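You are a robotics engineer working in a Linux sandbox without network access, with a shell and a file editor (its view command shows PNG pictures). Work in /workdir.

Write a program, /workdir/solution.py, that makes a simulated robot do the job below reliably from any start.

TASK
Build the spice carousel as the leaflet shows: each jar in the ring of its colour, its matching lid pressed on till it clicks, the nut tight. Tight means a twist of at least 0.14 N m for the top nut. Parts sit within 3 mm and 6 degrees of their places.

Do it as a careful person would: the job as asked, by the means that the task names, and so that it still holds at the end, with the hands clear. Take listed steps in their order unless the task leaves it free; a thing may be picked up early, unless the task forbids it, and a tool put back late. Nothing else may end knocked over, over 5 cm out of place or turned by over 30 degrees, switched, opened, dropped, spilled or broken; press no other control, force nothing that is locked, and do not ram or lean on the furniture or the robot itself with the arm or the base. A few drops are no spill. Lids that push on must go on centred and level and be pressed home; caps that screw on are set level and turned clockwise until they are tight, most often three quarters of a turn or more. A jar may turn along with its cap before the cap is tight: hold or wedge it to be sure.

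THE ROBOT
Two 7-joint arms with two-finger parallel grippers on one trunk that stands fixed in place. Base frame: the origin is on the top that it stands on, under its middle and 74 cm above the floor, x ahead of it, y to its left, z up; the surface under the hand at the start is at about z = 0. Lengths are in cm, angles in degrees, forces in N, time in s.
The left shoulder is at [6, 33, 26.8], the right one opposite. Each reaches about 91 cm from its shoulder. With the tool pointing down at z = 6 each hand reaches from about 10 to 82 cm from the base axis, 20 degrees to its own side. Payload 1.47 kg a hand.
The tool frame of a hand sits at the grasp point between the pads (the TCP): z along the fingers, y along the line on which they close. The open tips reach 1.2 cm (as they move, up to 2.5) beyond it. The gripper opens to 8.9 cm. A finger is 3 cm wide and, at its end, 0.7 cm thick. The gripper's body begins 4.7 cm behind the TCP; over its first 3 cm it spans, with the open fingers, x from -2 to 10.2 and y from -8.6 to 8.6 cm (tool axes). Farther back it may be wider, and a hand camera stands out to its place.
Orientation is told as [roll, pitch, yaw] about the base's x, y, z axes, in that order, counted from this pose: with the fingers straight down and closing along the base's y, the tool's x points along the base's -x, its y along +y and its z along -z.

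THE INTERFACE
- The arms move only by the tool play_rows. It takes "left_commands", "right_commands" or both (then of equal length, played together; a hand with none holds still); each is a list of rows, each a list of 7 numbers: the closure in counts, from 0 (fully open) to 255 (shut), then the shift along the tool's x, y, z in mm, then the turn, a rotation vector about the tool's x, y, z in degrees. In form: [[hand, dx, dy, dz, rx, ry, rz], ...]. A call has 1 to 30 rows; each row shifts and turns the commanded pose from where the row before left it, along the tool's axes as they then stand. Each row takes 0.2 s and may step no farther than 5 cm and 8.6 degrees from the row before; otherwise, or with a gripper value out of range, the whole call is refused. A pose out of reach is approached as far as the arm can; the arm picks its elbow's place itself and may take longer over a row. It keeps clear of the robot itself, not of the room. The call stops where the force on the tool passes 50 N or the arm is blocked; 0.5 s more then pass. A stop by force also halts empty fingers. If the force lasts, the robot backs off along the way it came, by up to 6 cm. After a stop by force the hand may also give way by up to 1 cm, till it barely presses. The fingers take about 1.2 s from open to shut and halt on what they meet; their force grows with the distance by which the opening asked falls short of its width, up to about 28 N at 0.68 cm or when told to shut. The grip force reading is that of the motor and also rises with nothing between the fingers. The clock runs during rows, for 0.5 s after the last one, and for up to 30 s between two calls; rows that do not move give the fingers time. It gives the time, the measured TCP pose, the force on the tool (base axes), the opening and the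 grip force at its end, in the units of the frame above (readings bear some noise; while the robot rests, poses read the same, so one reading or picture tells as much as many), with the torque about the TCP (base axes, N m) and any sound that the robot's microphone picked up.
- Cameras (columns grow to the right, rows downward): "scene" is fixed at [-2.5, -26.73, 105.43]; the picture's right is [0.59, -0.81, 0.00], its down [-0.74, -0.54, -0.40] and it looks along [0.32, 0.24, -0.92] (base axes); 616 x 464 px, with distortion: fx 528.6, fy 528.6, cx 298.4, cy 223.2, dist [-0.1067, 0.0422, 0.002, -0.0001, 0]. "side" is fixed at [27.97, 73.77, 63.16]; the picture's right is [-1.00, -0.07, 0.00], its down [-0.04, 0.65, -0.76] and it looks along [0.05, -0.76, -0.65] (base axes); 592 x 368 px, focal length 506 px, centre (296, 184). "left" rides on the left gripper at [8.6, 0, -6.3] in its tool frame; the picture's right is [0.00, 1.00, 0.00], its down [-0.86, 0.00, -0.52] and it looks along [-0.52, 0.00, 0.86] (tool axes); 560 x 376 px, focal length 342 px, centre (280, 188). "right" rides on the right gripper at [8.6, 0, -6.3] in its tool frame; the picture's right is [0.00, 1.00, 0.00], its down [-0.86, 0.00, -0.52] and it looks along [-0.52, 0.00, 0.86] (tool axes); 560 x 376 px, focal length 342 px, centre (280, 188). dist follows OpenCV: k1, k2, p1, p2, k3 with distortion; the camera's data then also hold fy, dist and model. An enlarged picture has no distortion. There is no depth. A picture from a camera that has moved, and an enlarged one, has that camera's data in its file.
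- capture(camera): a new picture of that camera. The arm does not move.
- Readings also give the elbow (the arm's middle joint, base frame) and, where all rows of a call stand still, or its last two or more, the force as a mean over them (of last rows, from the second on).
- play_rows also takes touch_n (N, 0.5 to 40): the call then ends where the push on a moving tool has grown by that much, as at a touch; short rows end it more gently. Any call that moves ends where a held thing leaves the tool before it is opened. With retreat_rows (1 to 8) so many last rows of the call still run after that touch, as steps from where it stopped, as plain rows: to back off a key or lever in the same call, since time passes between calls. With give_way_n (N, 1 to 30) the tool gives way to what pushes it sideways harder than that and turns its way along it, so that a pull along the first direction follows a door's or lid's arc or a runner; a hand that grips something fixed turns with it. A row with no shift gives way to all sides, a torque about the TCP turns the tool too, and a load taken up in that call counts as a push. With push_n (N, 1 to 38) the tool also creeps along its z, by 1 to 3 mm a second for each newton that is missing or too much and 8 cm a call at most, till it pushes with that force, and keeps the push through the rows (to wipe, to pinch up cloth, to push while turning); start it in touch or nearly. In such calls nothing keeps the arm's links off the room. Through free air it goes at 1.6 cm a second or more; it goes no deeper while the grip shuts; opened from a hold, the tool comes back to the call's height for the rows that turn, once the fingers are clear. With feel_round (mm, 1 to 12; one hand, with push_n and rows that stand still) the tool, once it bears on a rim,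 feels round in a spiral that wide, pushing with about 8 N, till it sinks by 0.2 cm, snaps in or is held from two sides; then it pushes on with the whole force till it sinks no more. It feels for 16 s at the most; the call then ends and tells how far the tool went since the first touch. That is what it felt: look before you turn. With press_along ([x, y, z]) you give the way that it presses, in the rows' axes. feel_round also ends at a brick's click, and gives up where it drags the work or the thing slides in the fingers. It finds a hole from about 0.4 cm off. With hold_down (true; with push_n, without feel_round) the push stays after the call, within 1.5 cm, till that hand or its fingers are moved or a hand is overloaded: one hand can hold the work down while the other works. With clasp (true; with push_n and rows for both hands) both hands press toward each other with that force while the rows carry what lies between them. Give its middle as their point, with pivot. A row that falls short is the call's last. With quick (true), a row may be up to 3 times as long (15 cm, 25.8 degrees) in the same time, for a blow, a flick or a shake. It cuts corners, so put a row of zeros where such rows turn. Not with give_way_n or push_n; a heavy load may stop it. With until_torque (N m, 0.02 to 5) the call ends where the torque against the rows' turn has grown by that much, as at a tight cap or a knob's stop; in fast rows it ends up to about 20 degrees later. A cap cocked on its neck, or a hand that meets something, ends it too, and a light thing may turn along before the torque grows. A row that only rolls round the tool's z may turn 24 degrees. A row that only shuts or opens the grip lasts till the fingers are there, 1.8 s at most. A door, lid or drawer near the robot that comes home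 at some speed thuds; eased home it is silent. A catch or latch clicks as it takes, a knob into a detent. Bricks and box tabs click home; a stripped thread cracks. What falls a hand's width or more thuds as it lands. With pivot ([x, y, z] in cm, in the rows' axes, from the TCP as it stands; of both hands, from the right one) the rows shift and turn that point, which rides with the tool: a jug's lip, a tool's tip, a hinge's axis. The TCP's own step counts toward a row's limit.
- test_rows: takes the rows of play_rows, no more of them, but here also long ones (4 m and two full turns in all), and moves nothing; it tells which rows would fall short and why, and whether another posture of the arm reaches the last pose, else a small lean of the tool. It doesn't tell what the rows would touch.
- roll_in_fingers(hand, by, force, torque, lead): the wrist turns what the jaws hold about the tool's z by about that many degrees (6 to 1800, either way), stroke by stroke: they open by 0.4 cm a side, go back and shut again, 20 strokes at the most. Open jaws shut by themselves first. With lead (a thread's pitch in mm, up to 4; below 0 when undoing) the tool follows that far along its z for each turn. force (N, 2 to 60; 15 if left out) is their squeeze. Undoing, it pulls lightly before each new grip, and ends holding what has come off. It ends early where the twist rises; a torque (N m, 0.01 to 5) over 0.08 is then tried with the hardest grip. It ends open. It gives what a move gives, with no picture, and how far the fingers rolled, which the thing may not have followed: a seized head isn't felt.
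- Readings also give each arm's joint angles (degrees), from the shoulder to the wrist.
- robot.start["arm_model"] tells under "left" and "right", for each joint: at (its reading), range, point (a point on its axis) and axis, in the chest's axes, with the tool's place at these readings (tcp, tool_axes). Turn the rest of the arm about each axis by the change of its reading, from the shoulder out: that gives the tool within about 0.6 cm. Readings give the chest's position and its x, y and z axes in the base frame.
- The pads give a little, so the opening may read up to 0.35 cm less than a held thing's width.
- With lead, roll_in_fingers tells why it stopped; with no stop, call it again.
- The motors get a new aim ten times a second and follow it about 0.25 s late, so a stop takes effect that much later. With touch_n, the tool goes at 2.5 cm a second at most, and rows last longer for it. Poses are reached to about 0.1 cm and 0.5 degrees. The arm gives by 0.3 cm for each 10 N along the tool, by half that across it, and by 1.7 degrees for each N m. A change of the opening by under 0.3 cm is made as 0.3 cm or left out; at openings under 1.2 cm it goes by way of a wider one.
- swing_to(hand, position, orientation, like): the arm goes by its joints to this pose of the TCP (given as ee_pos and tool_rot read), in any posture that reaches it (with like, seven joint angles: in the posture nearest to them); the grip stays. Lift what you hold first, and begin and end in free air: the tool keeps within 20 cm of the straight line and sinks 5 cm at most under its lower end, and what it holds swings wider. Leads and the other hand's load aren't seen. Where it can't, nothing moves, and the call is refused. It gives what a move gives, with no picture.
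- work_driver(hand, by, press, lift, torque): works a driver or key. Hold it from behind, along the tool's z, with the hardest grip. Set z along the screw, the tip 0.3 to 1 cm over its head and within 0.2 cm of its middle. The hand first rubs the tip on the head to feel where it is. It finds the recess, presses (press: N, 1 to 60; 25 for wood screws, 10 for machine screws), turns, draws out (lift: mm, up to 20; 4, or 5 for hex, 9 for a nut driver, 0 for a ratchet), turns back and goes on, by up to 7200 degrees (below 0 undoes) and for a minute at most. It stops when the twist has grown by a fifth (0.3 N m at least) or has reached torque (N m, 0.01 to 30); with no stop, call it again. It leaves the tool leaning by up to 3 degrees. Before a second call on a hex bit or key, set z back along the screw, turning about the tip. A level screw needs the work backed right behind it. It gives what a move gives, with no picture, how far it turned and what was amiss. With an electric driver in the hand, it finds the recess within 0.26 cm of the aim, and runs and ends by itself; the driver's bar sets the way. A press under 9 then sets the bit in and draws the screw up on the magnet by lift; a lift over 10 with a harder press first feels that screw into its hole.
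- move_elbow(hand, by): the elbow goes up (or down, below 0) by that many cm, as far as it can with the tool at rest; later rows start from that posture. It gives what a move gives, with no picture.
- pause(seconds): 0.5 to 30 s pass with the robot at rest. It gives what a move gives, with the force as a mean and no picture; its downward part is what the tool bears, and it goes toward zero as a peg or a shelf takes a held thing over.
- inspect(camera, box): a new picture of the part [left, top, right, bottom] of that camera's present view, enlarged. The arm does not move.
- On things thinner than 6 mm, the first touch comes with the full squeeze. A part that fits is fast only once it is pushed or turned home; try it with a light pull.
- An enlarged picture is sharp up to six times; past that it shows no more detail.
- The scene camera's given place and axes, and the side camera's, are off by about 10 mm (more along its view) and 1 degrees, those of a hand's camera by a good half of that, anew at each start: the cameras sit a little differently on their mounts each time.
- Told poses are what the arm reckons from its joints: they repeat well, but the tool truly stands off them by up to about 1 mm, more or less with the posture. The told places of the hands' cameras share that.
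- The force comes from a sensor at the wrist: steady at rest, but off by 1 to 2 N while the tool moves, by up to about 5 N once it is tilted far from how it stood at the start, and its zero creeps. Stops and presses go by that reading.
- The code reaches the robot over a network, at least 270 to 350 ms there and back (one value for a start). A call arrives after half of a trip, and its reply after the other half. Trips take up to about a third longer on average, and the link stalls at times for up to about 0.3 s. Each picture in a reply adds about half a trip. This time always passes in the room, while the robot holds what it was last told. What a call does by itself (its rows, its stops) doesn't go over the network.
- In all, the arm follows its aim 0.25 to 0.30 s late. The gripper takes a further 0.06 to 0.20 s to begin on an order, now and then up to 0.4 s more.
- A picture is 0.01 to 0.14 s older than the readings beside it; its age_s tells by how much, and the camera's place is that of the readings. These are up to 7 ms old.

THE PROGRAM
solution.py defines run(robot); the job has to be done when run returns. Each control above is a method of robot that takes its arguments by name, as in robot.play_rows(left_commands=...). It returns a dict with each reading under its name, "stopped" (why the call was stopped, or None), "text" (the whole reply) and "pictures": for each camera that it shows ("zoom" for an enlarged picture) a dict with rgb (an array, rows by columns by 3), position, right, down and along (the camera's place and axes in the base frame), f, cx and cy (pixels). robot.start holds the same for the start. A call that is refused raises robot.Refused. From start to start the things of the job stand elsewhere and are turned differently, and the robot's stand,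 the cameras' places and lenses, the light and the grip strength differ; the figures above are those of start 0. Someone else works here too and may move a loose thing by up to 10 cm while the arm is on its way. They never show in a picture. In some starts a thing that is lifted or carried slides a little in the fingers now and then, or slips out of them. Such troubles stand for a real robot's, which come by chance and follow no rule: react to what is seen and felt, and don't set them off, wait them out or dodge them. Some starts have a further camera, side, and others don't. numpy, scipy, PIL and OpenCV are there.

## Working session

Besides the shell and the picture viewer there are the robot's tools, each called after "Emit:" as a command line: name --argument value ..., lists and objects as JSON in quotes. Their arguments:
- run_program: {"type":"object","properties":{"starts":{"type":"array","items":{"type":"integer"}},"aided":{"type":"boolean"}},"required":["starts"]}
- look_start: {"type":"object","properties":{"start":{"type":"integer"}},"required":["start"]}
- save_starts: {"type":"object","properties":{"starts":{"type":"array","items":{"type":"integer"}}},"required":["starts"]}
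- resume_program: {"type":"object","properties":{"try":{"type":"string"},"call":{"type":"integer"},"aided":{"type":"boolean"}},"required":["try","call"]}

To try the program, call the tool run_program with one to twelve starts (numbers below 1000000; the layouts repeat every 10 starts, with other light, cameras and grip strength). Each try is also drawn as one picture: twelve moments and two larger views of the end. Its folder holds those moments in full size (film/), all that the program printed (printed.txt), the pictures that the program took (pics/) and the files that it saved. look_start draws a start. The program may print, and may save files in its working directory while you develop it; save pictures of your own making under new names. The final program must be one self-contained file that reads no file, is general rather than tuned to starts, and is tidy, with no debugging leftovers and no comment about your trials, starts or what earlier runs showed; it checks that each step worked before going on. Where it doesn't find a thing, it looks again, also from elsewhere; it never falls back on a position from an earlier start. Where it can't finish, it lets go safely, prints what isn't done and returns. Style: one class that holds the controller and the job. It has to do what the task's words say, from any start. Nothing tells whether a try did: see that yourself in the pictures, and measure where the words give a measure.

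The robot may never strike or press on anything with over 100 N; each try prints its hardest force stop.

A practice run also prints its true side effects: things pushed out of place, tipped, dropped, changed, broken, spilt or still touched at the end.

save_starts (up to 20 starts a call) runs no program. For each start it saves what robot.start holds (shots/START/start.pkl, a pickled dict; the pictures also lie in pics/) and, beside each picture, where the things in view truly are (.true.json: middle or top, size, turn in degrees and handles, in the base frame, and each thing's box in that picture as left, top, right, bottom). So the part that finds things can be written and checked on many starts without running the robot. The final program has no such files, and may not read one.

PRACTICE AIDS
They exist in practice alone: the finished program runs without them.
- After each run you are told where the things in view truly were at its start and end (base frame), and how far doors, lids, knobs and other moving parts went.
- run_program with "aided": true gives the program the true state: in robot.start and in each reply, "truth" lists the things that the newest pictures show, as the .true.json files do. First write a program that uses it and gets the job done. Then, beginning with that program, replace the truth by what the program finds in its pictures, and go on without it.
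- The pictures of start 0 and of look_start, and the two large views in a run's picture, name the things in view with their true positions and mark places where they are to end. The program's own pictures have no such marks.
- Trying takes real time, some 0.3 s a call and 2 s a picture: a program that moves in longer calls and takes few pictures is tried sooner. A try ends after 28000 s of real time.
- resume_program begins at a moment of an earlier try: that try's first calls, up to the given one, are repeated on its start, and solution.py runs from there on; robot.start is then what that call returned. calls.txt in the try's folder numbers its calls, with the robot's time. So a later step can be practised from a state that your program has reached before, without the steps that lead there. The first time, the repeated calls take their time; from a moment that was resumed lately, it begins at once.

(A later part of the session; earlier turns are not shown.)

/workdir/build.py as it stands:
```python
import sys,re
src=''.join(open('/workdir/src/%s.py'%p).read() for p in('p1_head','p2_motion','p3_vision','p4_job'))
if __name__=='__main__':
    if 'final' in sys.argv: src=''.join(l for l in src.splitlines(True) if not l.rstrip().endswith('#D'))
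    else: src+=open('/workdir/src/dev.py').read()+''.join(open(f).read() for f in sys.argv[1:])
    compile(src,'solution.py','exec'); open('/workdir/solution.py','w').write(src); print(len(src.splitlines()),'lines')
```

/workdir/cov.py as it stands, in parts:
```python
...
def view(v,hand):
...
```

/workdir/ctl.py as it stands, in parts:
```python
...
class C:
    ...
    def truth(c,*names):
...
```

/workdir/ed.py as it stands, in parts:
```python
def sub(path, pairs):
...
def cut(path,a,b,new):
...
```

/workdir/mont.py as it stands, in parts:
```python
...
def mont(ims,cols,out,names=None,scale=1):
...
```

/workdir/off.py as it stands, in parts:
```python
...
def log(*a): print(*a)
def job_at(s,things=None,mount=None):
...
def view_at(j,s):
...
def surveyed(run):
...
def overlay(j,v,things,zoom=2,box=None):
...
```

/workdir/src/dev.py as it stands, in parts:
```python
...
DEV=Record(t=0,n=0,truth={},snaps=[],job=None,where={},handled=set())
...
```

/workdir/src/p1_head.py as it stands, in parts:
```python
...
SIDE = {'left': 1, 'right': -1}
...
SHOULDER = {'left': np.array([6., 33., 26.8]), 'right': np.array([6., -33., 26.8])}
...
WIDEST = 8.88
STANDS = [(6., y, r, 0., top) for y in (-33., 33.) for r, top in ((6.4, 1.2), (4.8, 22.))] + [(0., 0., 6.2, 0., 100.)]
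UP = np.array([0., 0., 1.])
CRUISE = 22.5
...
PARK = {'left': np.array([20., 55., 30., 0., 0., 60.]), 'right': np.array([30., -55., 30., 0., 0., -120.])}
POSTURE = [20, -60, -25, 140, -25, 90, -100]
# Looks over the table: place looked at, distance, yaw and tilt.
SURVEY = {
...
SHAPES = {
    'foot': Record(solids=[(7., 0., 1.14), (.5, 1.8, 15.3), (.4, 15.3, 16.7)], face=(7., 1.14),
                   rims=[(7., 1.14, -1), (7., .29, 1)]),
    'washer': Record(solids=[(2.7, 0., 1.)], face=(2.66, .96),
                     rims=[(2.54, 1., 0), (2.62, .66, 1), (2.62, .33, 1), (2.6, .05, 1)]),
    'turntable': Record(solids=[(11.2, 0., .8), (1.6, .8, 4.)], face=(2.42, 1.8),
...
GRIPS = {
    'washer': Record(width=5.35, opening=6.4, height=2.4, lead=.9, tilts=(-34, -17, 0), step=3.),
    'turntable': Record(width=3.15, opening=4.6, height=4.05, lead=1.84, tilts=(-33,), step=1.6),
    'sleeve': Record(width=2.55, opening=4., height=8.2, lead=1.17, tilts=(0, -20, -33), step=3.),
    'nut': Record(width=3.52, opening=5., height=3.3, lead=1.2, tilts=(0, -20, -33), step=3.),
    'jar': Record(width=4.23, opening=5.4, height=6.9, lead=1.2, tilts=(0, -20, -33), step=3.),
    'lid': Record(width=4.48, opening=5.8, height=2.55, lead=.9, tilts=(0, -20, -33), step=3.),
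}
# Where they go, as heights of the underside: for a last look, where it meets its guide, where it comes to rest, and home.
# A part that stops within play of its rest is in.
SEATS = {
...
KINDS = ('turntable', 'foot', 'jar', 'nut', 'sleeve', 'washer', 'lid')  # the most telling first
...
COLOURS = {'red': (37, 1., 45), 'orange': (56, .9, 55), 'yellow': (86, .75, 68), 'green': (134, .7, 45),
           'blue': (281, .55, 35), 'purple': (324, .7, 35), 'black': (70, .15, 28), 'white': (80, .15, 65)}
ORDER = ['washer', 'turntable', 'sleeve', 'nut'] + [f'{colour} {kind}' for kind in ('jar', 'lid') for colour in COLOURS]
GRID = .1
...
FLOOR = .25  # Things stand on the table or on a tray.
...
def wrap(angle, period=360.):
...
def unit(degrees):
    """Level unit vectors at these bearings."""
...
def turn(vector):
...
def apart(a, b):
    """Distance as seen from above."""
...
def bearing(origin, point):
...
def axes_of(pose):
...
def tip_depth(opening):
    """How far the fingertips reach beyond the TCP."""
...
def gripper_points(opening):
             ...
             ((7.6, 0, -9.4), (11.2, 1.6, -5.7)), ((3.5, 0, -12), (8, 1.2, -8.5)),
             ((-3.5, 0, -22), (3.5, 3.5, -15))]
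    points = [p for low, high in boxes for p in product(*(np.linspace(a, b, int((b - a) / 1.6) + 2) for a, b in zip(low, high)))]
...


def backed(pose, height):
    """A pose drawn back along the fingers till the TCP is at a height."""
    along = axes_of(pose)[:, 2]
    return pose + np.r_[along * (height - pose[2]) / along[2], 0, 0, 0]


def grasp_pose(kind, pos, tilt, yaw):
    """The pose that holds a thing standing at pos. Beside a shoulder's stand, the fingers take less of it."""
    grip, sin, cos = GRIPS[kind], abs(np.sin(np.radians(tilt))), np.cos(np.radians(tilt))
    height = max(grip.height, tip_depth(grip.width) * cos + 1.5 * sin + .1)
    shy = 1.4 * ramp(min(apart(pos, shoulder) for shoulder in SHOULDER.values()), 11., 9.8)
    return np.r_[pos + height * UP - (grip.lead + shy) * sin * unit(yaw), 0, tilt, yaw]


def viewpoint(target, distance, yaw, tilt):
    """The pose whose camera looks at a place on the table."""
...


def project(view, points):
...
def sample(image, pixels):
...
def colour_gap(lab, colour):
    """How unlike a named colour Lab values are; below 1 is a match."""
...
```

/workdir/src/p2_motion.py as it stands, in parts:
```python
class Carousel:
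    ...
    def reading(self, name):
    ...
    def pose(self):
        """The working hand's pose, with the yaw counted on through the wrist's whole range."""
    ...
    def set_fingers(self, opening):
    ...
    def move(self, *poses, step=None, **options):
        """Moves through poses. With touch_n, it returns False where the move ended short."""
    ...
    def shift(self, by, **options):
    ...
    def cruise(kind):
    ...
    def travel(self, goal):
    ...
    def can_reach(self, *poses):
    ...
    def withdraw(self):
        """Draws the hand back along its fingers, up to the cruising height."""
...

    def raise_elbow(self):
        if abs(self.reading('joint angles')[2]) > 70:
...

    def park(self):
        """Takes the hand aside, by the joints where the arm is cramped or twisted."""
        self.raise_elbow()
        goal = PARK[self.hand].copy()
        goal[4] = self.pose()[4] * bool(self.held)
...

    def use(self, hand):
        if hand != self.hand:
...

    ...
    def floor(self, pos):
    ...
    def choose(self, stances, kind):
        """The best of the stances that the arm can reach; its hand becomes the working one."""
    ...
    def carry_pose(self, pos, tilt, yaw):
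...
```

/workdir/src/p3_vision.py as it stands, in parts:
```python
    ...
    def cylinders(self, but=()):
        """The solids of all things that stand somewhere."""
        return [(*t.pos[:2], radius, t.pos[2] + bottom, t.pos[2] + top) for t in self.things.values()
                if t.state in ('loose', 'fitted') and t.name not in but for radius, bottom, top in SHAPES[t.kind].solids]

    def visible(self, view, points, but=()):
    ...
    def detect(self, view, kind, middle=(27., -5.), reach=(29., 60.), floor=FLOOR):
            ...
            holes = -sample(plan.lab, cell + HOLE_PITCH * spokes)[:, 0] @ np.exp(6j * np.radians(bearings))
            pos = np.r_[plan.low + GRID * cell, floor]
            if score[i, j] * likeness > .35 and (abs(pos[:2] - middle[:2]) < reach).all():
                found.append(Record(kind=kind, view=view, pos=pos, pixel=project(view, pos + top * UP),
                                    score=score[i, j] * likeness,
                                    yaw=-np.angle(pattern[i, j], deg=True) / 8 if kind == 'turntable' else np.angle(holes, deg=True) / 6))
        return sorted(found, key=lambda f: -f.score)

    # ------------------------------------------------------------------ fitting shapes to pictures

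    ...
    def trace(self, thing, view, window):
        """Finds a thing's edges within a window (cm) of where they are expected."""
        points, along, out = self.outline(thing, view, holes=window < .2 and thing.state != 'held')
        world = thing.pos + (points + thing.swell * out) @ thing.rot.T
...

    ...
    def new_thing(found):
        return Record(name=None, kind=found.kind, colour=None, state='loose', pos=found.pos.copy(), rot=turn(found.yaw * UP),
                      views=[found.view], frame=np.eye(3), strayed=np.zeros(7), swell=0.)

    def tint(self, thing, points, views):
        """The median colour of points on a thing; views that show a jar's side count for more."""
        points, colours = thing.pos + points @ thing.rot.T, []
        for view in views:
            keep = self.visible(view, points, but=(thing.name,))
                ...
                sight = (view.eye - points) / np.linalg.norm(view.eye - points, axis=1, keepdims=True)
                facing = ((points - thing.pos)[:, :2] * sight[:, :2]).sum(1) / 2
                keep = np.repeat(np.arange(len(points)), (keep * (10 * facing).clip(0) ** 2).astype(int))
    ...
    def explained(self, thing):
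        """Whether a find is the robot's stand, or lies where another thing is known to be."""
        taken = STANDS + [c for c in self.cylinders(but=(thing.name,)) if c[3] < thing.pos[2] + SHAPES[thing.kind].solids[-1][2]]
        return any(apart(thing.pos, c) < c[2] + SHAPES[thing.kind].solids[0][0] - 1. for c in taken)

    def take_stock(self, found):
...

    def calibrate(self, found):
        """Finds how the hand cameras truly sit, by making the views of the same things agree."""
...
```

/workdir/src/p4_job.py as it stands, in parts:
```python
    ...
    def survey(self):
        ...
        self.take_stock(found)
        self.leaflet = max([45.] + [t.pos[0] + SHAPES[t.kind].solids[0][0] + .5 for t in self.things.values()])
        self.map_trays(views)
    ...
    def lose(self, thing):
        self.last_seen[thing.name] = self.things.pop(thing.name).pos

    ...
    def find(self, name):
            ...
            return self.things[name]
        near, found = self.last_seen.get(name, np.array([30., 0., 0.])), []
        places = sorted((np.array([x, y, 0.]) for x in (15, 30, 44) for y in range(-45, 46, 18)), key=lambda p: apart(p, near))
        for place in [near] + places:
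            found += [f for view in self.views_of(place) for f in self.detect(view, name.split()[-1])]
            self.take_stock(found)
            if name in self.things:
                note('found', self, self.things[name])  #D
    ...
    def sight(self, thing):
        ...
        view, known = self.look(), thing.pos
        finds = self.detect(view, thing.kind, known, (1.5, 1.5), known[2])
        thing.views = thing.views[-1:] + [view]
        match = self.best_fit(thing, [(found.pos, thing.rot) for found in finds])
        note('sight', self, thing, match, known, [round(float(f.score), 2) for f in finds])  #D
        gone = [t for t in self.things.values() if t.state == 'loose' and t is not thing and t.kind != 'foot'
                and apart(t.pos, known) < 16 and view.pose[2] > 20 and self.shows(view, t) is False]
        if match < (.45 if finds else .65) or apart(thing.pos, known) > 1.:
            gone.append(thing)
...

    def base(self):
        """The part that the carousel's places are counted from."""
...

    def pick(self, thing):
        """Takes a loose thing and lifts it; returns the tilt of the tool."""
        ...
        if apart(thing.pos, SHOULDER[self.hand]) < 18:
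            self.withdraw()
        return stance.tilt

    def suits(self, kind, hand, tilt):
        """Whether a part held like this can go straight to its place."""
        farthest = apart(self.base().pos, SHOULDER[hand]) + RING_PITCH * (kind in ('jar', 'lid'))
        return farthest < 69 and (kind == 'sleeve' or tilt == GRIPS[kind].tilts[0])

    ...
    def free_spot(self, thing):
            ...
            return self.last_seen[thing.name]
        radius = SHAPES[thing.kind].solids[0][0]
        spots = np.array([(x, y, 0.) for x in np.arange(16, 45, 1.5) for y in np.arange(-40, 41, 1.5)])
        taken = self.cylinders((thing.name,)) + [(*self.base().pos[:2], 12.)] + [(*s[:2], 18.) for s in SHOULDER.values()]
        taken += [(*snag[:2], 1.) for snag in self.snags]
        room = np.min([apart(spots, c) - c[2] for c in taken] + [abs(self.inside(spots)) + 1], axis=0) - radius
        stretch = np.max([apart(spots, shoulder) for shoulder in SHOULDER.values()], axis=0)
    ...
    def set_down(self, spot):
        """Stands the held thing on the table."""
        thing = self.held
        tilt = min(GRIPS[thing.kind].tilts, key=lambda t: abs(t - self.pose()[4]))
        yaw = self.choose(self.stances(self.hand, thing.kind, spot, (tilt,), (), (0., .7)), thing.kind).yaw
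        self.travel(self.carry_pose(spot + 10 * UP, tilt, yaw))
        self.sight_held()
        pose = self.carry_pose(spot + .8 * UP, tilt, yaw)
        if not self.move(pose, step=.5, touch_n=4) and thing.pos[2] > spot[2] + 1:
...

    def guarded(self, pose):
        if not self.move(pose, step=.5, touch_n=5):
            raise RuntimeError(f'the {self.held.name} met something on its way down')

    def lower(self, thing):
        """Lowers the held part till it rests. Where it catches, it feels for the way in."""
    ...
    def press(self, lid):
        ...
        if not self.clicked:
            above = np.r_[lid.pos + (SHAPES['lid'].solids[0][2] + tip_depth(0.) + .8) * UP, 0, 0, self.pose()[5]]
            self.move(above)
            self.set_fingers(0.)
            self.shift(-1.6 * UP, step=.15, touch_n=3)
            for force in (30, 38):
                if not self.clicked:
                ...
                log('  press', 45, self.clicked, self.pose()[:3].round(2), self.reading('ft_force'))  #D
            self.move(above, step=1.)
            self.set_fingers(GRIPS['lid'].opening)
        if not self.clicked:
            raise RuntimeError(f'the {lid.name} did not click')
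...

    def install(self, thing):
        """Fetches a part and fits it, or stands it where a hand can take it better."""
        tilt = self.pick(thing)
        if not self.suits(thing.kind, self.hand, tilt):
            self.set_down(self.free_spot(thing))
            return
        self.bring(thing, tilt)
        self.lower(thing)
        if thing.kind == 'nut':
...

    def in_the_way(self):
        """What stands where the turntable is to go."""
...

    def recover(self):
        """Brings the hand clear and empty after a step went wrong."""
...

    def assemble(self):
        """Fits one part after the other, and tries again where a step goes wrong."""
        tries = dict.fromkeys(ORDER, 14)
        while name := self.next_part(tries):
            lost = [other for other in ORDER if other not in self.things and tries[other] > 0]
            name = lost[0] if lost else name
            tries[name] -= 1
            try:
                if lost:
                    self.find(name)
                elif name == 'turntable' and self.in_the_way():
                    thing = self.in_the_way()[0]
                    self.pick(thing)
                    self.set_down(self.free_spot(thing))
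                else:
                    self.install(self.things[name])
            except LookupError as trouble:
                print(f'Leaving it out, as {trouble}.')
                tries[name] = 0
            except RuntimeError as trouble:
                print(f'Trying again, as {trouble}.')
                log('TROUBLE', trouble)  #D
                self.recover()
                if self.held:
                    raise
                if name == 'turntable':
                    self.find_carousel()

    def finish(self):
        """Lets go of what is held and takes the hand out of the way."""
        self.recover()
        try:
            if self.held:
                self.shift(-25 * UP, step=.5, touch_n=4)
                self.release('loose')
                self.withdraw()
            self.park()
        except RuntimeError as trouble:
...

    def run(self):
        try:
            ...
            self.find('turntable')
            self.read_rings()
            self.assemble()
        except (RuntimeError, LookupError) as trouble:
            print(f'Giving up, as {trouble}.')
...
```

View /workdir/view/a.png

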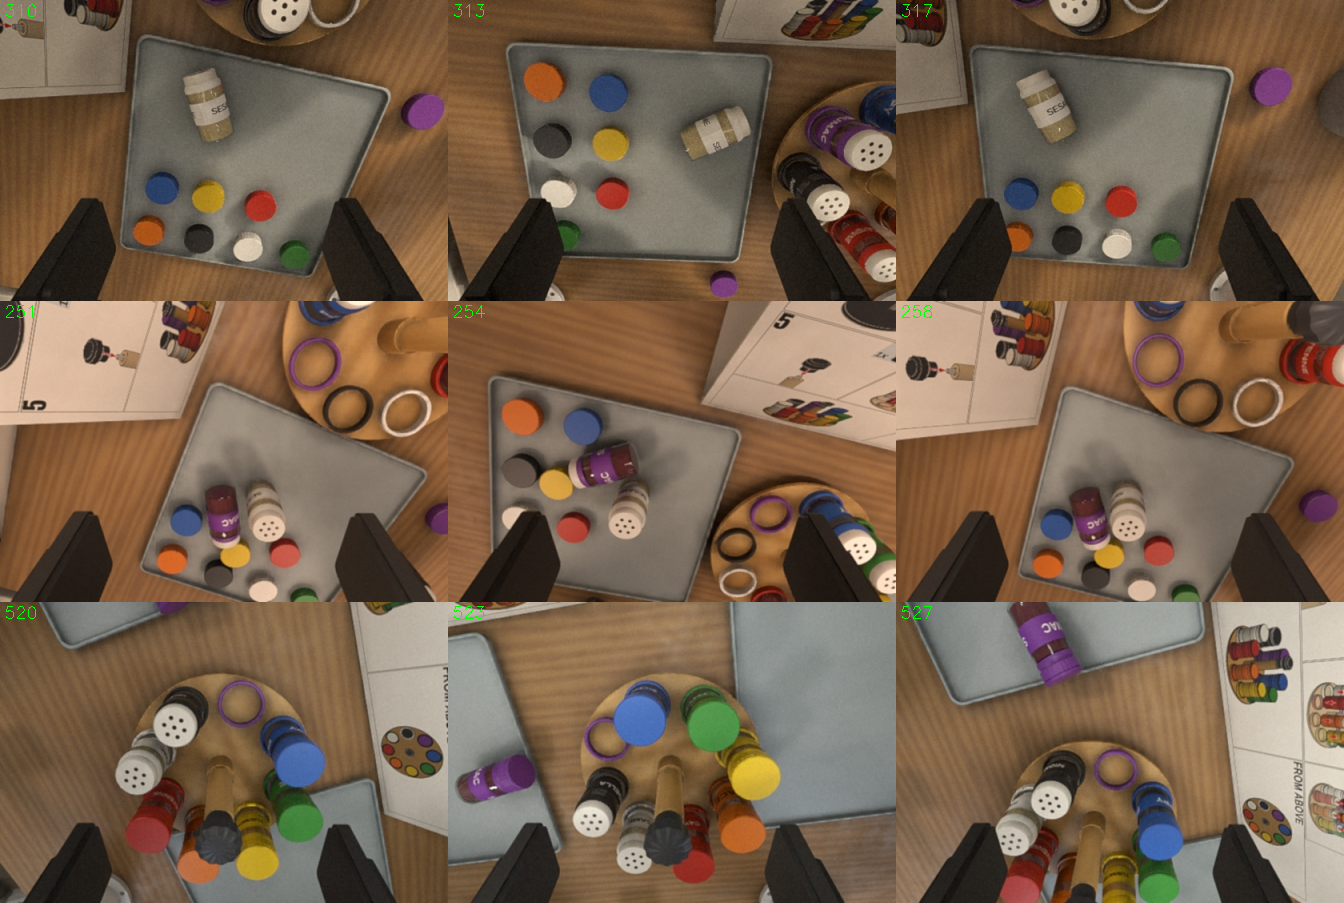

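```bash
cd /workdir; cp -r src src_v4; cat ed.py; cat > e7.py <<'E'
from ed import *
sub(H,[
("""STANDS = [(6., y, r, 0., top) for y in (-33., 33.) for r, top in ((6.4, 1.2), (4.8, 22.))] + [(0., 0., 6.2, 0., 100.)]
""","""# The stands of the shoulders and of the trunk, as upright cylinders (x, y, radius, bottom, top).
STANDS = [(6., y, radius, 0., top) for y in (-33., 33.) for radius, top in ((6.4, 1.2), (4.8, 22.))]
STANDS += [(0., 0., 5.1, 0., 5.8), (0., 0., 2.2, 0., 100.)] + [(x, 0., 3.2, 5.8, 10.3) for x in (-4.5, 0., 2.7, 5.3)]
"""),
("""POSTURE = [20, -60, -25, 140, -25, 90, -100]
""","""CENTRE = {'left': np.array([32., 7., 32., 0., 0., 115.]), 'right': np.array([32., -7., 32., 0., 0., -115.])}
POSTURE = [45, -15, 0, 115, 0, 80, 0]  # Joint angles at CENTRE, with the elbow up.
"""),
("""    'lid': Record(width=4.48, opening=5.8, height=2.55, lead=.9, tilts=(0, -20, -33), step=3.),
""","""    'lid': Record(width=4.48, opening=5.8, height=2.55, lead=.9, tilts=(0, -20, -33), step=3.),
    'fallen jar': Record(width=4.23, opening=5.4, height=3.1, lead=1.2, tilts=(-30, 57), step=3.),
    'fallen sleeve': Record(width=2.55, opening=4., height=2.3, lead=1.2, tilts=(-30, 57), step=3.),
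"""),
("((-3.5, 0, -22), (3.5, 3.5, -15))]","((-3.5, 0, -28), (3.5, 3.5, -15))]"),
("""    \"\"\"A pose drawn back along the fingers till the TCP is at a height.\"\"\"
    along = axes_of(pose)[:, 2]
""","""    \"\"\"A pose drawn back till the TCP is at a height: along the fingers, or more steeply where they lie flat.\"\"\"
    along = axes_of(np.r_[pose[:4], np.clip(pose[4], -35, 35), pose[5]])[:, 2]
"""),
("""    grip, sin, cos = GRIPS[kind], abs(np.sin(np.radians(tilt))), np.cos(np.radians(tilt))
    height = max(grip.height, tip_depth(grip.width) * cos + 1.5 * sin + .1)
""","""    grip, sin, cos = GRIPS[kind], np.sin(np.radians(tilt)), np.cos(np.radians(tilt))
    height = max(grip.height, tip_depth(grip.width) * cos + 1.5 * abs(sin) + .1)
"""),
("pos + height * UP - (grip.lead + shy)","pos + height * UP + (grip.lead + shy)"),
("""def viewpoint(""","""def fallen(thing):
    return thing.rot[2, 2] < .5


def length(thing):
    return SHAPES[thing.kind].solids[-1][2]


def girth(thing):
    return SHAPES[thing.kind].solids[0][0]


def footing(thing, share=.5):
    \"\"\"Where a thing stands or, if it has fallen over, the place under it at a share of its length.\"\"\"
    return thing.pos + fallen(thing) * (share * length(thing) * thing.rot[:, 2] - girth(thing) * UP)


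def cylinders_of(thing):
    \"\"\"A thing as upright cylinders (x, y, radius, bottom, top).\"\"\"
    if fallen(thing):
        places = [footing(thing, share) for share in np.linspace(.2, .8, 5)]
        return [(x, y, girth(thing), z, z + 2 * girth(thing)) for x, y, z in places]
    x, y, z = thing.pos
    return [(x, y, radius, z + bottom, z + top) for radius, bottom, top in SHAPES[thing.kind].solids]


def viewpoint("""),
])
cut(M,"    def raise_elbow(self):","    def use(self, hand):",'''    def guarded(self, pose, touch=5):
        """Goes down to a pose, and stops where the hand or its load meets something."""
        if not self.move(pose, step=.5, touch_n=touch):
            self.snags.append(pose)
            raise RuntimeError('the hand met something on its way down')

    def twisted(self):
        return not self.held and abs(self.reading('joint angles')[2]) > 70

    def untwist(self):
        """Takes a twisted or cramped arm by its joints to a good posture, over the middle of the table."""
        goal = CENTRE[self.hand] + self.held_tilt()
        if self.can_reach(goal):
            self.travel(goal)
        else:
            self.shift(max(goal[2] - self.pose()[2], 1.) * UP, touch_n=10)
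        with suppress(self.robot.Refused):
            self.state = self.robot.swing_to(hand=self.hand, position=goal[:3].tolist(), orientation=goal[3:].tolist(), like=POSTURE)

    def held_tilt(self):
        return np.array([0., 0., 0., 0., self.pose()[4] if self.held else 0., 0.])

    def park(self):
        goal = PARK[self.hand] + self.held_tilt()
        if self.twisted() or not self.can_reach(goal):
            self.untwist()
        self.travel(goal)

''')
sub(M,[("""        self.raise_elbow()
        for tests""","""        if self.twisted():
            self.untwist()
        for tests""")])
sub(V,[
("""        return [(*t.pos[:2], radius, t.pos[2] + bottom, t.pos[2] + top) for t in self.things.values()
                if t.state in ('loose', 'fitted') and t.name not in but for radius, bottom, top in SHAPES[t.kind].solids]
""","""        return [c for t in self.things.values() if t.state != 'held' and t.name not in but for c in cylinders_of(t)]
"""),
("""    # ------------------------------------------------------------------ fitting shapes""",'''    def detect_fallen(self, view, kind, middle, reach):
        """Things of this kind, lying on their sides, that pairs of parallel edges in the view may belong to."""
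        radius, top = SHAPES[kind].solids[0][0], SHAPES[kind].solids[-1][2]
        plan = self.flatten(view, FLOOR + radius, middle, reach)
        cells = np.stack(np.meshgrid(*map(np.arange, plan.valid.shape[::-1])), -1)
        slope = (plan.low + GRID * cells - view.eye[:2]) / (view.eye[2] - radius)
        offsets, headings, scores = np.stack(np.meshgrid(*[np.arange(-30, 31) * GRID] * 2), -1), np.arange(0, 180, 6), []
        for heading in headings:
            along, across = unit(heading + np.array([0, 90]))[:, :2]
            line = np.exp(-(offsets @ across / .15) ** 2) * (abs(offsets @ along) < 3)
            lines = cv2.filter2D(-(plan.edges * np.exp(-2j * np.radians(heading))).real.astype(np.float32), -1, line / line.sum())
            half = radius / GRID * np.hypot(1, slope @ across)[..., None] * across
            scores.append(np.minimum(sample(lines, cells + half), sample(lines, cells - half)))
        score, found = np.max(scores, 0), []
        for i, j in np.argwhere((score == maximum_filter(score, 21)) & (score > .4)):
            rot = turn(90 * unit(headings[np.argmax([s[i, j] for s in scores])] + 90))
            pos = np.r_[plan.low + GRID * cells[i, j], radius]
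            found.append(Record(kind=kind, view=view, pos=pos + self.floor(pos) * UP - top / 2 * rot[:, 2], rot=rot, score=score[i, j]))
        return found

    # ------------------------------------------------------------------ fitting shapes'''),
("""                                    score=score[i, j] * likeness,
                                    yaw=-np.angle(pattern[i, j], deg=True) / 8 if kind == 'turntable' else np.angle(holes, deg=True) / 6))
""","""                                    score=score[i, j] * likeness, rot=turn(yaw * UP)))
"""),
("""            pos = np.r_[plan.low + GRID * cell, floor]
""","""            yaw = -np.angle(pattern[i, j], deg=True) / 8 if kind == 'turntable' else np.angle(holes, deg=True) / 6
            pos = np.r_[plan.low + GRID * cell, floor]
"""),
("pos=found.pos.copy(), rot=turn(found.yaw * UP),","pos=found.pos.copy(), rot=found.rot,"),
("""        points, colours = thing.pos + points @ thing.rot.T, []
""","""        points, outward, colours = thing.pos + points @ thing.rot.T, (points * [1, 1, 0]) @ thing.rot.T, []
"""),
("facing = ((points - thing.pos)[:, :2] * sight[:, :2]).sum(1) / 2","facing = (outward * sight).sum(1) / 2"),
("""        taken = STANDS + [c for c in self.cylinders(but=(thing.name,)) if c[3] < thing.pos[2] + SHAPES[thing.kind].solids[-1][2]]
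        return any(apart(thing.pos, c) < c[2] + SHAPES[thing.kind].solids[0][0] - 1. for c in taken)
""","""        taken = [c for c in STANDS + self.cylinders(but=(thing.name,)) if c[3] < cylinders_of(thing)[-1][4]]
        return any(apart(footing(thing), c) < c[2] + girth(thing) - 1. for c in taken)
"""),
("holes=window < .2 and thing.state != 'held')","holes=window < .2 and thing.state != 'held' and not fallen(thing))"),
])
E
python3 e7.py; python3 build.py; cat > t31.py <<'E'
import off; from off import *
off.note=lambda *a:None
ims=[]
for run,ns,name in (('021_start41',(310,313),'white jar'),('021_start41',(317,320),'white jar'),('021_start45',(251,254),'purple jar'),('021_start45',(258,261),'purple jar')):
    j0,S=surveyed(run); j0.leaflet=55; j0.map_trays(j0.overviews)
    j=job_at(S[ns[0]]); j.trays=j0.trays; j.things.pop(name,None); views=[view_at(j,S[n]) for n in ns]; T=DEV.truth.get(name) or S[ns[0]]['truth'][name]
    t0=time.time(); F=[f for v in views for f in j.detect_fallen(v,'jar',T['centre'],18)]; print(run,ns,T['centre'],len(F),'%.1fs'%(time.time()-t0))
    for f in sorted(F,key=lambda f:-f.score):
        t=j.new_thing(f); t.views=views
        if j.explained(t): continue
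        res=[]; mid=t.pos+4.025*t.rot[:,2]; rot=t.rot
        for flip in (0,180):
            for sl in (-1.6,-.8,0,.8,1.6):
                t.rot=turn(flip*UP)@rot; t.pos=mid+(sl-4.025)*t.rot[:,2]; j.fit([t]); m=[j.trace(t,v,.15).match for v in views]
                res.append((min(m),flip,t.pos,t.rot))
        b=max(res,key=lambda r:r[0]); t.pos,t.rot=b[2:]
        o=max(r[0] for r in res if r[1]!=b[1])
        print('  s %.2f'%f.score,(t.pos+4.025*t.rot[:,2]).round(2),'head %.0f'%bearing([0,0],t.rot[:,2]),'m %.2f other way %.2f'%(b[0],o),j.colour_gaps(t,views).round(1) if b[0]>.45 else '')
        if b[0]>.6 and len(ims)<8:
            for v in views: u=project(v,footing(t)).astype(int); ims.append(overlay(j,v,[t],3,(max(u[0]-60,0),max(u[1]-55,0),max(u[0]-60,0)+120,max(u[1]-55,0)+110)))
mont(ims,4,'view/a.png',list(range(len(ims))),1)
E
python3 t31.py
```

```text
def sub(path, pairs):
    s=open(path).read()
    for a,b in pairs:
        assert s.count(a)==1,(path,a,s.count(a))
        s=s.replace(a,b)
    open(path,'w').write(s)
def cut(path,a,b,new):
    s=open(path).read(); i=s.index(a); k=s.index(b,i) if b else len(s); open(path,'w').write(s[:i]+new+s[k:])
H,M,V,P=['src/%s.py'%n for n in('p1_head','p2_motion','p3_vision','p4_job')]
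1361 lines
021_start41 (310, 313) [38.8, 4.1, 2.6] 25 0.6s
  s 0.62 [47.22 -8.96  2.15] head -86 m 0.15 other way 0.12 
  s 0.61 [ 47.58 -14.11   2.15] head 98 m 0.00 other way 0.00 
  s 0.59 [38.86  4.    2.58] head -62 m 0.62 other way 0.46 [2.3 1.7 1.2 2.7 7.3 5.4 1.1 0.1]
  s 0.58 [38.86  4.    2.58] head -62 m 0.62 other way 0.46 [2.3 1.7 1.2 2.7 7.3 5.4 1.1 0.1]
  s 0.50 [42.32 -3.96  2.14] head 165 m 0.28 other way 0.25 
  s 0.47 [50.29 16.69  2.17] head -96 m 0.21 other way 0.21 
  s 0.44 [46.18 13.04  2.55] head 76 m 0.24 other way 0.23 
  s 0.44 [51.74 -7.5   2.15] head -45 m 0.30 other way 0.30 
021_start41 (317, 320) [38.8, 4.1, 2.6] 23 0.5s
  s 0.63 [38.83  3.97  2.59] head -63 m 0.52 other way 0.46 [2.3 1.6 1.2 2.7 7.3 5.4 1.1 0.2]
  s 0.60 [38.84  3.97  2.58] head -64 m 0.54 other way 0.46 [2.3 1.6 1.2 2.7 7.3 5.4 1.1 0.2]
  s 0.51 [29.47 -3.67  2.13] head 14 m 0.27 other way 0.23 
  s 0.49 [41.67 -3.86  2.13] head -19 m 0.22 other way 0.22 
  s 0.41 [49.76 15.14  2.14] head -94 m 0.33 other way 0.12 
021_start45 (251, 254) [45.2, 18.9, 2.6] 40 0.7s
  s 0.82 [45.05 18.93  2.45] head 120 m 0.77 other way 0.47 [2.8 3.6 5.  7.2 2.5 0.6 1.8 2.1]
  s 0.62 [45.06 18.93  2.45] head 120 m 0.77 other way 0.48 [2.8 3.6 5.  7.2 2.5 0.6 1.8 2.1]
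  s 0.58 [43.57 28.14  2.55] head 146 m 0.24 other way 0.17 
  s 0.57 [57.52  3.33  2.25] head -90 m 0.32 other way 0.30 
  s 0.56 [35.23 20.85  2.53] head -35 m 0.15 other way 0.13 
  s 0.50 [56.47 18.95  2.16] head 84 m 0.14 other way 0.12 
  s 0.47 [56.64 28.97  2.16] head 89 m 0.15 other way 0.12 
  s 0.46 [56.57 25.87  2.15] head -91 m 0.18 other way 0.14 
  s 0.46 [56.02 22.08  2.16] head 89 m 0.13 other way 0.13 
  s 0.46 [56.61 27.66  2.15] head 89 m 0.15 other way 0.13 
  s 0.46 [56.58 25.64  2.14] head 90 m 0.18 other way 0.15 
  s 0.45 [56.87 20.17  2.15] head 85 m 0.13 other way 0.12 
  s 0.44 [57.81 13.37  2.12] head -91 m 0.18 other way 0.13 
  s 0.44 [58.58 19.08  2.14] head -92 m 0.10 other way 0.07 
  s 0.43 [55.68 30.5   2.2 ] head 90 m 0.15 other way 0.13 
  s 0.41 [56.74 14.06  2.18] head -92 m 0.16 other way 0.14 
  s 0.41 [58.11 20.32  2.15] head -92 m 0.15 other way 0.13 
  s 0.41 [60.61 14.75  2.15] head 84 m 0.08 other way 0.03 
  s 0.41 [53.61 21.39  2.17] head 77 m 0.20 other way 0.17 
  s 0.40 [40.17 25.32  2.56] head 148 m 0.21 other way 0.17 
021_start45 (258, 261) [45.2, 18.9, 2.6] 41 0.7s
  s 0.81 [45.05 18.94  2.51] head 119 m 0.73 other way 0.53 [2.8 3.6 5.  7.2 2.5 0.6 1.9 2.2]
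  s 0.64 [45.05 18.94  2.51] head 119 m 0.72 other way 0.52 [2.8 3.6 5.  7.2 2.5 0.6 1.9 2.2]
  s 0.61 [39.85 17.33  2.53] head -83 m 0.18 other way 0.18 
  s 0.51 [43.71 27.98  2.54] head 144 m 0.19 other way 0.19 
  s 0.51 [41.02 26.2   2.52] head -106 m 0.19 other way 0.19 
  s 0.50 [52.22 15.98  2.57] head -74 m 0.18 other way 0.18 
  s 0.48 [55.93 26.41  2.15] head 90 m 0.15 other way 0.13 
  s 0.48 [56.76 19.89  2.16] head 85 m 0.13 other way 0.10 
  s 0.48 [56.19 20.16  2.15] head 85 m 0.15 other way 0.14 
  s 0.47 [55.14 19.22  2.15] head 90 m 0.23 other way 0.21 
  s 0.47 [55.49 22.25  2.21] head 91 m 0.18 other way 0.16 
  s 0.46 [58.17  1.52  2.22] head -91 m 0.19 other way 0.13 
  s 0.45 [55.6  12.03  2.16] head -96 m 0.18 other way 0.17 
  s 0.45 [56.33 13.03  2.15] head 86 m 0.12 other way 0.11 
  s 0.44 [58.13 -0.79  2.18] head -92 m 0.30 other way 0.28 
  s 0.43 [58.41 19.96  2.17] head -91 m 0.07 other way 0.06 
  s 0.43 [37.27 15.82  2.54] head -28 m 0.16 other way 0.12 
  s 0.43 [57.43 11.98  2.13] head -91 m 0.19 other way 0.12 
  s 0.43 [57.57 17.07  2.14] head 88 m 0.09 other way 0.09 
  s 0.42 [54.65 11.27  2.12] head -95 m 0.15 other way 0.12 
  s 0.41 [53.41 21.05  2.14] head -96 m 0.16 other way 0.15 
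  s 0.41 [53.41 20.96  2.14] head -96 m 0.18 other way 0.15 
  s 0.41 [53.62 22.97  2.12] head 85 m 0.20 other way 0.19 
```

View /workdir/view/a.png

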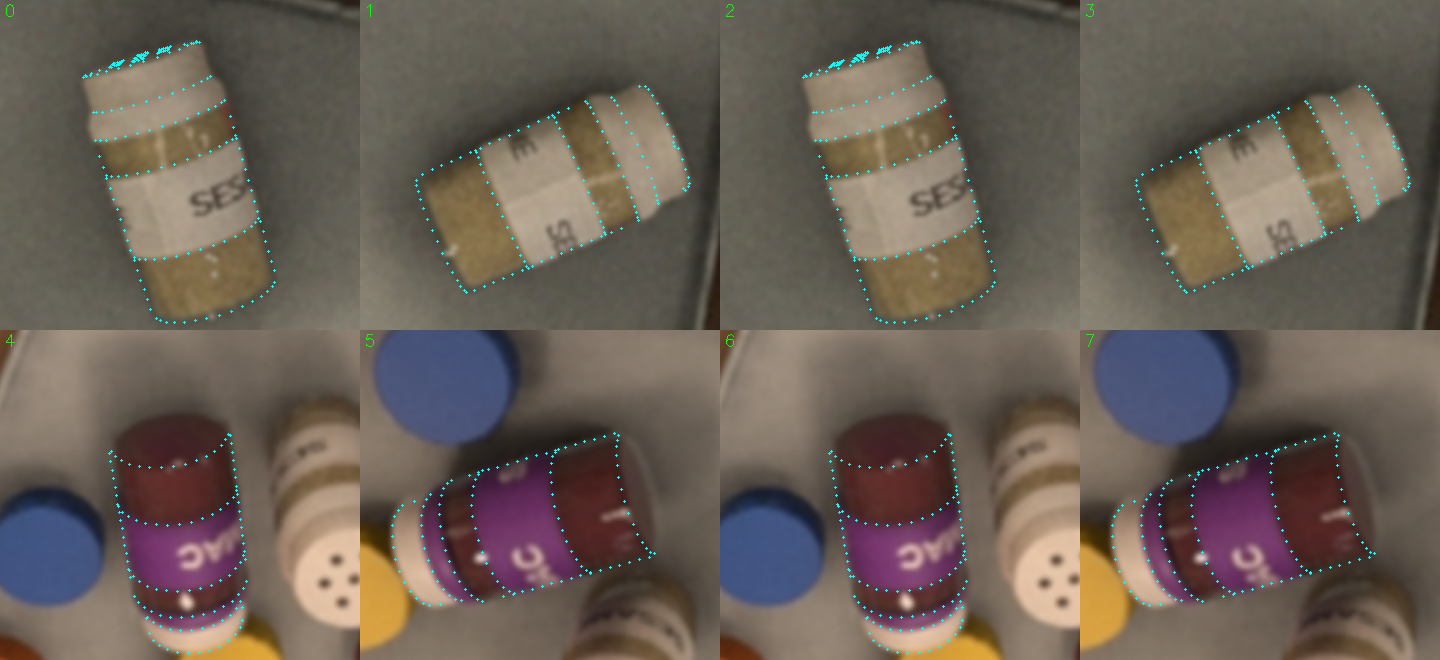

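```bash
cd /workdir; cat > e8.py <<'E'
from ed import *
sub(V,[
("""    def calibrate(self, found):""",'''    def take_fallen(self, name, views, place):
        """Looks for a jar or the sleeve lying on its side. A jar's top is its white end."""
        kind, colour = name.split()[-1], name.split()[0] if ' ' in name else None
        finds = sorted((f for view in views for f in self.detect_fallen(view, kind, place, 18)), key=lambda f: -f.score)
        guesses, fits = [guess for guess in map(self.new_thing, finds) if not self.explained(guess)], []
        for guess, flip, slide in product(guesses[:10], (0, 180), (-1.6, -.8, 0., .8, 1.6)):
            thing = Record(**{**vars(guess), 'name': name, 'colour': colour, 'views': views, 'rot': turn(flip * UP) @ guess.rot})
            thing.pos = guess.pos + length(thing) / 2 * (guess.rot[:, 2] - thing.rot[:, 2]) + slide * thing.rot[:, 2]
            self.fit([thing])
            thing.score = min(self.trace(thing, view, .15).match for view in views)
            if colour and thing.score > .4:
                cap = self.tint(thing, 1.86 * unit(np.arange(0, 360, 10)) + 7.5 * UP, views)
                thing.score -= .2 * (cap is None or min(colour_gap(cap, 'white'), 1))
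                thing.score -= self.colour_gaps(thing, views)[list(COLOURS).index(colour)] > 1.3
            fits.append(thing)
        best = max(fits, key=lambda fit: fit.score, default=None)
        log('  fallen', name, best and (round(best.score, 2), footing(best).round(1)))  #D
        if best and best.score > (.4 if colour else .6):
            self.things[name] = best

    def calibrate(self, found):'''),
])
sub(P,[
("t.pos[0] + SHAPES[t.kind].solids[0][0] + .5","t.pos[0] + girth(t) + .5"),
("self.things.pop(thing.name).pos","footing(self.things.pop(thing.name))"),
("""        near, found = self.last_seen.get(name, np.array([30., 0., 0.])), []
""","""        kind, near, found = name.split()[-1], self.last_seen.get(name, np.array([30., 0., 0.])), []
"""),
("""            found += [f for view in self.views_of(place) for f in self.detect(view, name.split()[-1])]
            self.take_stock(found)
""","""            views = list(self.views_of(place))
            if 'fallen ' + kind in GRIPS and len(views) > 1:
                self.take_fallen(name, views, place)
            found += [f for view in views for f in self.detect(view, kind)]
            self.take_stock(found)
"""),
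("""        finds = self.detect(view, thing.kind, known, (1.5, 1.5), known[2])
""","""        finds = [] if fallen(thing) else self.detect(view, thing.kind, known, (1.5, 1.5), known[2])
"""),
("if match < (.45 if finds else .65) or","if match < (.35 if fallen(thing) else .45 if finds else .65) or"),
("""    def base(self):""",'''    def review(self, place):
        """After a surprise, looks again at the carousel and at the loose things round a place."""
        self.find_carousel()
        views = list(self.views_of(place))
        for thing in self.movable():
            verdicts = [self.shows(view, thing) for view in views if apart(thing.pos, place) < 25]
            if False in verdicts and True not in verdicts:
                log('  review lost', thing.name)  #D
                self.lose(thing)

    def movable(self):
        return [t for t in self.things.values() if t.state == 'loose' and t.kind != 'foot']

    def base(self):'''),
("""        gone = [t for t in self.things.values() if t.state == 'loose' and t is not thing and t.kind != 'foot'
                and apart(t.pos, known) < 16 and view.pose[2] > 20 and self.shows(view, t) is False]
""","""        near = [t for t in self.movable() if t is not thing and apart(t.pos, known) < 16 and view.pose[2] > 20]
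        gone = [t for t in near if self.shows(view, t) is False]
"""),
])
cut(P,"    def pick(self, thing):","    def suits(self",'''    def grasps(self, thing):
        """The ways to take a loose thing. A fallen one is taken across, so that a quarter turn of the wrist rights it."""
        kind, rises = 'fallen ' * bool(fallen(thing)) + thing.kind, (0., .35, .7) if thing.kind == 'lid' or fallen(thing) else (0.,)
        stances = [s for hand in SIDE for s in self.stances(hand, kind, footing(thing, .65), GRIPS[kind].tilts, (thing.name,), rises)]
        if fallen(thing):
            heading = bearing(np.zeros(3), thing.rot[:, 2])
            return kind, [s for s in stances if abs(wrap(s.yaw - heading - 180 * (s.tilt < 0), 360 if thing.colour else 180)) <= 2.5]
        for stance in stances:
            stance.cost += 4 * (not self.suits(kind, stance.hand, stance.tilt))
        return kind, stances

    def pick(self, thing):
        """Takes a loose thing and lifts it; returns the tilt of the tool."""
        kind, stances = self.grasps(thing)
        grip, stance = GRIPS[kind], self.choose(stances, kind)
        log('PICK', thing.name, self.hand, stance.tilt, round(stance.yaw), 'rise', stance.rise, 'cost %.1f' % stance.cost, thing.pos.round(2))  #D

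        def grasp():
            return grasp_pose(kind, footing(thing, .65) + stance.rise * UP, stance.tilt, stance.yaw)

        self.set_fingers(grip.opening)
        thing.views, above = [], viewpoint(footing(thing), 34, stance.yaw, 0)
        low = min(footing(thing)[2] + 11.3, grasp()[2] + 9.)
        high = max(CRUISE, low + 5)
        flat = stance.tilt < 0 and (kind == 'washer' or fallen(thing))
        self.travel(above if flat and self.can_reach(above) else backed(grasp(), high))
        self.sight(thing)
        self.move(backed(grasp(), high))
        self.guarded(backed(grasp(), low + 1))
        self.sight(thing)
        if not self.move(backed(grasp(), low), grasp(), step=.5, touch_n=4):
            if self.pose()[2] > grasp()[2] + .45:
                self.snags.append(grasp())
                raise RuntimeError(f'the fingers met something beside the {thing.name}')
            self.shift(.3 * UP)
        self.set_fingers(0.)
        if not -.4 < self.reading('opening') - grip.width < .2:
            self.snags.append(grasp())
            self.set_fingers(grip.opening)
            raise RuntimeError(f'the fingers missed the {thing.name}')
        pose, self.last_seen[thing.name] = self.pose(), footing(thing)
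        self.held, thing.state, thing.frame = thing, 'held', axes_of(pose)
        thing.offset, thing.attitude = (thing.pos - pose[:3]) @ thing.frame * [1, 0, 1], thing.frame.T @ thing.rot
        self.shift(1.5 * UP, step=.8)
        if apart(thing.pos, SHOULDER[self.hand]) < 18:
            self.withdraw()
        return stance.tilt

''')
sub(P,[
("""        radius = SHAPES[thing.kind].solids[0][0]
        spots""","        spots"),
("axis=0) - radius","axis=0) - girth(thing)"),
("""        \"\"\"Stands the held thing on the table.\"\"\"
        thing = self.held
        tilt = min(GRIPS[thing.kind].tilts, key=lambda t: abs(t - self.pose()[4]))
""","""        \"\"\"Stands the held thing upright on the table.\"\"\"
        thing = self.held
        tilt = max(round(np.degrees(np.arctan2(thing.attitude[0, 2], -thing.attitude[2, 2]))), -34)
"""),
("""        self.travel(self.carry_pose(spot + 10 * UP, tilt, yaw))
        self.sight_held()
""","""        self.travel(self.carry_pose(spot + (self.cruise(thing.kind) - GRIPS[thing.kind].height) * UP, tilt, yaw))
        self.guarded(self.carry_pose(spot + 10 * UP, tilt, yaw))
        self.sight_held()
"""),
("""    def guarded(self, pose):
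        if not self.move(pose, step=.5, touch_n=5):
            raise RuntimeError(f'the {self.held.name} met something on its way down')

""",""),
("""            above = np.r_[lid.pos + (SHAPES['lid'].solids[0][2] + tip_depth(0.) + .8) * UP, 0, 0, self.pose()[5]]
            self.move(above)
            self.set_fingers(0.)
            self.shift(-1.6 * UP, step=.15, touch_n=3)
""","""            self.withdraw()
            self.set_fingers(0.)
            self.guarded(np.r_[lid.pos + (length(lid) + tip_depth(0.) + 1.2) * UP, 0, 0, self.pose()[5]])
            if self.shift(-2 * UP, step=.15, touch_n=3):
                self.lose(lid)
                raise RuntimeError(f'the {lid.name} is not on its jar')
"""),
("""            self.move(above, step=1.)
            self.set_fingers(GRIPS['lid'].opening)
""","""            self.shift(6 * UP, step=1.)
            self.set_fingers(GRIPS['lid'].opening)
"""),
])
cut(P,"    def install(self, thing):","        self.bring(thing, tilt)",'''    def install(self, thing):
        """Fetches a part and fits it; or else it clears the way for that, or stands the part where it can be taken better."""
        obstacle = self.in_the_way(thing)
        tilt = self.pick(obstacle or thing)
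        if obstacle or fallen(thing) or not self.suits(thing.kind, self.hand, tilt):
            self.set_down(self.free_spot(self.held))
            return
''')
cut(P,"    def in_the_way(self):","    def recover(self):",'''    def in_the_way(self, thing):
        """What stands where the turntable is to go, or the nearest neighbour of a part that can't be got at."""
        if thing.kind == 'turntable':
            place, reach = self.base().pos, 11.5
        elif min([stance.cost for stance in self.grasps(thing)[1]], default=np.inf) > 6 + 6 * (not fallen(thing)):
            place, reach = footing(thing), 5.
        else:
            return None
        near = [t for t in self.movable() if t is not thing and t.kind != 'turntable' and apart(footing(t), place) < reach + girth(t)]
        return min(near, key=lambda t: apart(footing(t), place), default=None)

''')
cut(P,"    def assemble(self):","    def run(self):",'''    def assemble(self):
        """Fits one part after the other. Where a step goes wrong, it looks round and tries again."""
        tries, doubts = dict.fromkeys(ORDER, 24), []
        while name := self.next_part(tries):
            name = next((other for other in ORDER if other not in self.things and tries[other] > 0), name)
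            tries[name] -= 1
            try:
                if name not in self.things:
                    self.find(name)
                elif doubts:
                    self.review(doubts.pop())
                else:
                    self.install(self.things[name])
            except LookupError as trouble:
                print(f'Leaving it out, as {trouble}.')
                tries[name] = 0
            except RuntimeError as trouble:
                print(f'Trying again, as {trouble}.')
                log('TROUBLE', trouble)  #D
                doubts = [self.pose()[:3]]
                self.recover()
                if self.held:
                    raise

    def finish(self):
        """Lets go of what is held and takes the hand out of the way."""
        self.recover()
        try:
            if self.held:
                self.shift(-self.pose()[2] * UP, step=.5, touch_n=4)
                self.release('loose')
                self.withdraw()
            self.park()
        except RuntimeError as trouble:
            print(f'The hand stays where it is, as {trouble}.')

''')
sub(P,[("""            self.read_rings()
""","""            self.read_rings()
            self.find_carousel()
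""")])
E
python3 e8.py; python3 build.py; cat > t32.py <<'E'
import off,sys; from off import *
off.note=lambda *a:None
for run,ns,name in (('021_start41',(310,313),'white jar'),('021_start41',(317,320),'white jar'),('021_start45',(251,254),'purple jar'),('021_start45',(258,261),'purple jar')):
    j0,S=surveyed(run); j0.leaflet=max(t.pos[0]+girth(t)+.5 for t in j0.things.values()); j0.map_trays(j0.overviews)
    j=job_at(S[ns[0]]); j.trays=j0.trays; j.leaflet=j0.leaflet; j.things.pop(name,None); views=[view_at(j,S[n]) for n in ns]; T=S[ns[0]]['truth'][name]
    t0=time.time(); j.take_fallen(name,views,np.array(T['centre'])+[3,-4,0]); t=j.things[name]; print(' %.1fs'%(time.time()-t0),'head %.0f'%bearing([0,0],t.rot[:,2]))
    k,st=j.grasps(t); print([(s.hand,s.tilt,round(s.yaw),s.rise,round(s.cost,1)) for s in sorted(st,key=lambda s:s.cost)[:5]], getattr(j.in_the_way(t),'name',None))
# false positives: upright things taken out of the stock
for run in ('021_start40','021_start42','021_start47','021_start48'):
    j,S=surveyed(run); j.leaflet=max(t.pos[0]+girth(t)+.5 for t in j.things.values()); j.map_trays(j.overviews)
    for name in ('sleeve','white jar','black jar'):
        t=j.things.pop(name); vs=sorted(j.overviews,key=lambda v:np.linalg.norm(project(v,t.pos)-v.centre))[:2]
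        j.take_fallen(name,vs,t.pos); j.things[name]=t
E
python3 t32.py
```

```text
1409 lines
  fallen white jar (np.float32(0.57), array([38.9,  4. ,  0.4]))
 2.7s head -62
[] None
  fallen white jar (np.float32(0.5), array([38.8,  4. ,  0.4]))
 1.5s head -64
[] None
  fallen purple jar (np.float32(0.73), array([45.1, 18.9,  0.3]))
 2.9s head 120
[] yellow lid
  fallen purple jar (np.float32(0.67), array([45. , 18.9,  0.4]))
 3.0s head 119
[] yellow lid
  fallen sleeve (np.float32(0.66), array([ 21.1, -42.2,   0. ]))
  fallen white jar (np.float32(0.32), array([20.3, 14.9, -0. ]))
  fallen black jar (np.float32(0.32), array([11.8,  6.6, -0. ]))
  fallen sleeve (np.float32(0.58), array([ 13.5, -34.1,   0. ]))
  fallen white jar (np.float32(0.27), array([21.8, 16.6,  0.4]))
  fallen black jar (np.float32(0.32), array([17.1, 10.3,  0. ]))
  fallen sleeve (np.float32(0.57), array([ 20.8, -29.5,   0. ]))
  fallen white jar (np.float32(0.32), array([55.1, 27.1,  0.1]))
  fallen black jar (np.float32(0.36), array([ 9. ,  3.6, -0. ]))
  fallen sleeve (np.float32(0.47), array([ 20.7, -29.5,  -0. ]))
  fallen white jar (np.float32(0.32), array([28.9,  6.4,  0.4]))
  fallen black jar (np.float32(0.33), array([13.9,  6.7,  0.1]))
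```

```bash
cd /workdir; cat > t33.py <<'E'
import off,sys; from off import *
off.note=lambda *a:None
j0,S=surveyed('021_start41'); j0.leaflet=55; j0.map_trays(j0.overviews)
for ns in ((310,313,317,320,324,327),(335,338,342,345,349,352)):
    j=job_at(S[ns[0]]); j.trays=j0.trays; j.things.pop('white jar',None); views=[view_at(j,S[n]) for n in ns]
    j.take_stock([f for v in views for f in j.detect(v,'jar')]); t=j.things.get('white jar')
    if t: print(t.pos,[round(f.score,2) for f in t.finds],[round(j.trace(t,v,.15).match,2) for v in t.views],[j.shows(v,t) for v in views])
M={}
for run in ['021_start%d'%k for k in range(40,50)]:
    j,S=surveyed(run); found=[f for v in j.overviews for k in KINDS for f in j.detect(v,k)]; j.things={}; j.take_stock(found)
    for t in j.things.values():
        m=[j.trace(t,v,.15).match for v in t.views]; M.setdefault(t.kind if t.colour not in('white','black') else t.name,[]).append((np.mean(m),np.mean(sorted(m)[:2])))
for k,v in M.items(): print(k,len(v),np.min(v,0).round(2),np.median(v,0).round(2))
E
python3 t33.py
```

```text
[39.46  4.42  0.46] [np.float32(0.45), np.float32(0.38)] [np.float32(0.37), np.float32(0.33)] [False, False, False, False, True, False]
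[39.43  4.32  0.4 ] [np.float32(0.44), np.float32(0.41)] [np.float32(0.32), np.float32(0.32)] [True, False, True, False, False, True]
turntable 10 [0.82 0.73] [0.9  0.86]
foot 10 [0.77 0.44] [0.86 0.61]
jar 60 [0.63 0.23] [0.87 0.83]
white jar 10 [0.8 0.7] [0.9  0.86]
black jar 10 [0.75 0.62] [0.8  0.73]
nut 10 [0.8  0.68] [0.86 0.81]
sleeve 10 [0.86 0.81] [0.92 0.88]
washer 10 [0.55 0.51] [0.72 0.58]
lid 60 [0.74 0.53] [0.95 0.91]
white lid 10 [0.74 0.67] [0.81 0.72]
black lid 10 [0.86 0.6 ] [1.   0.99]
```

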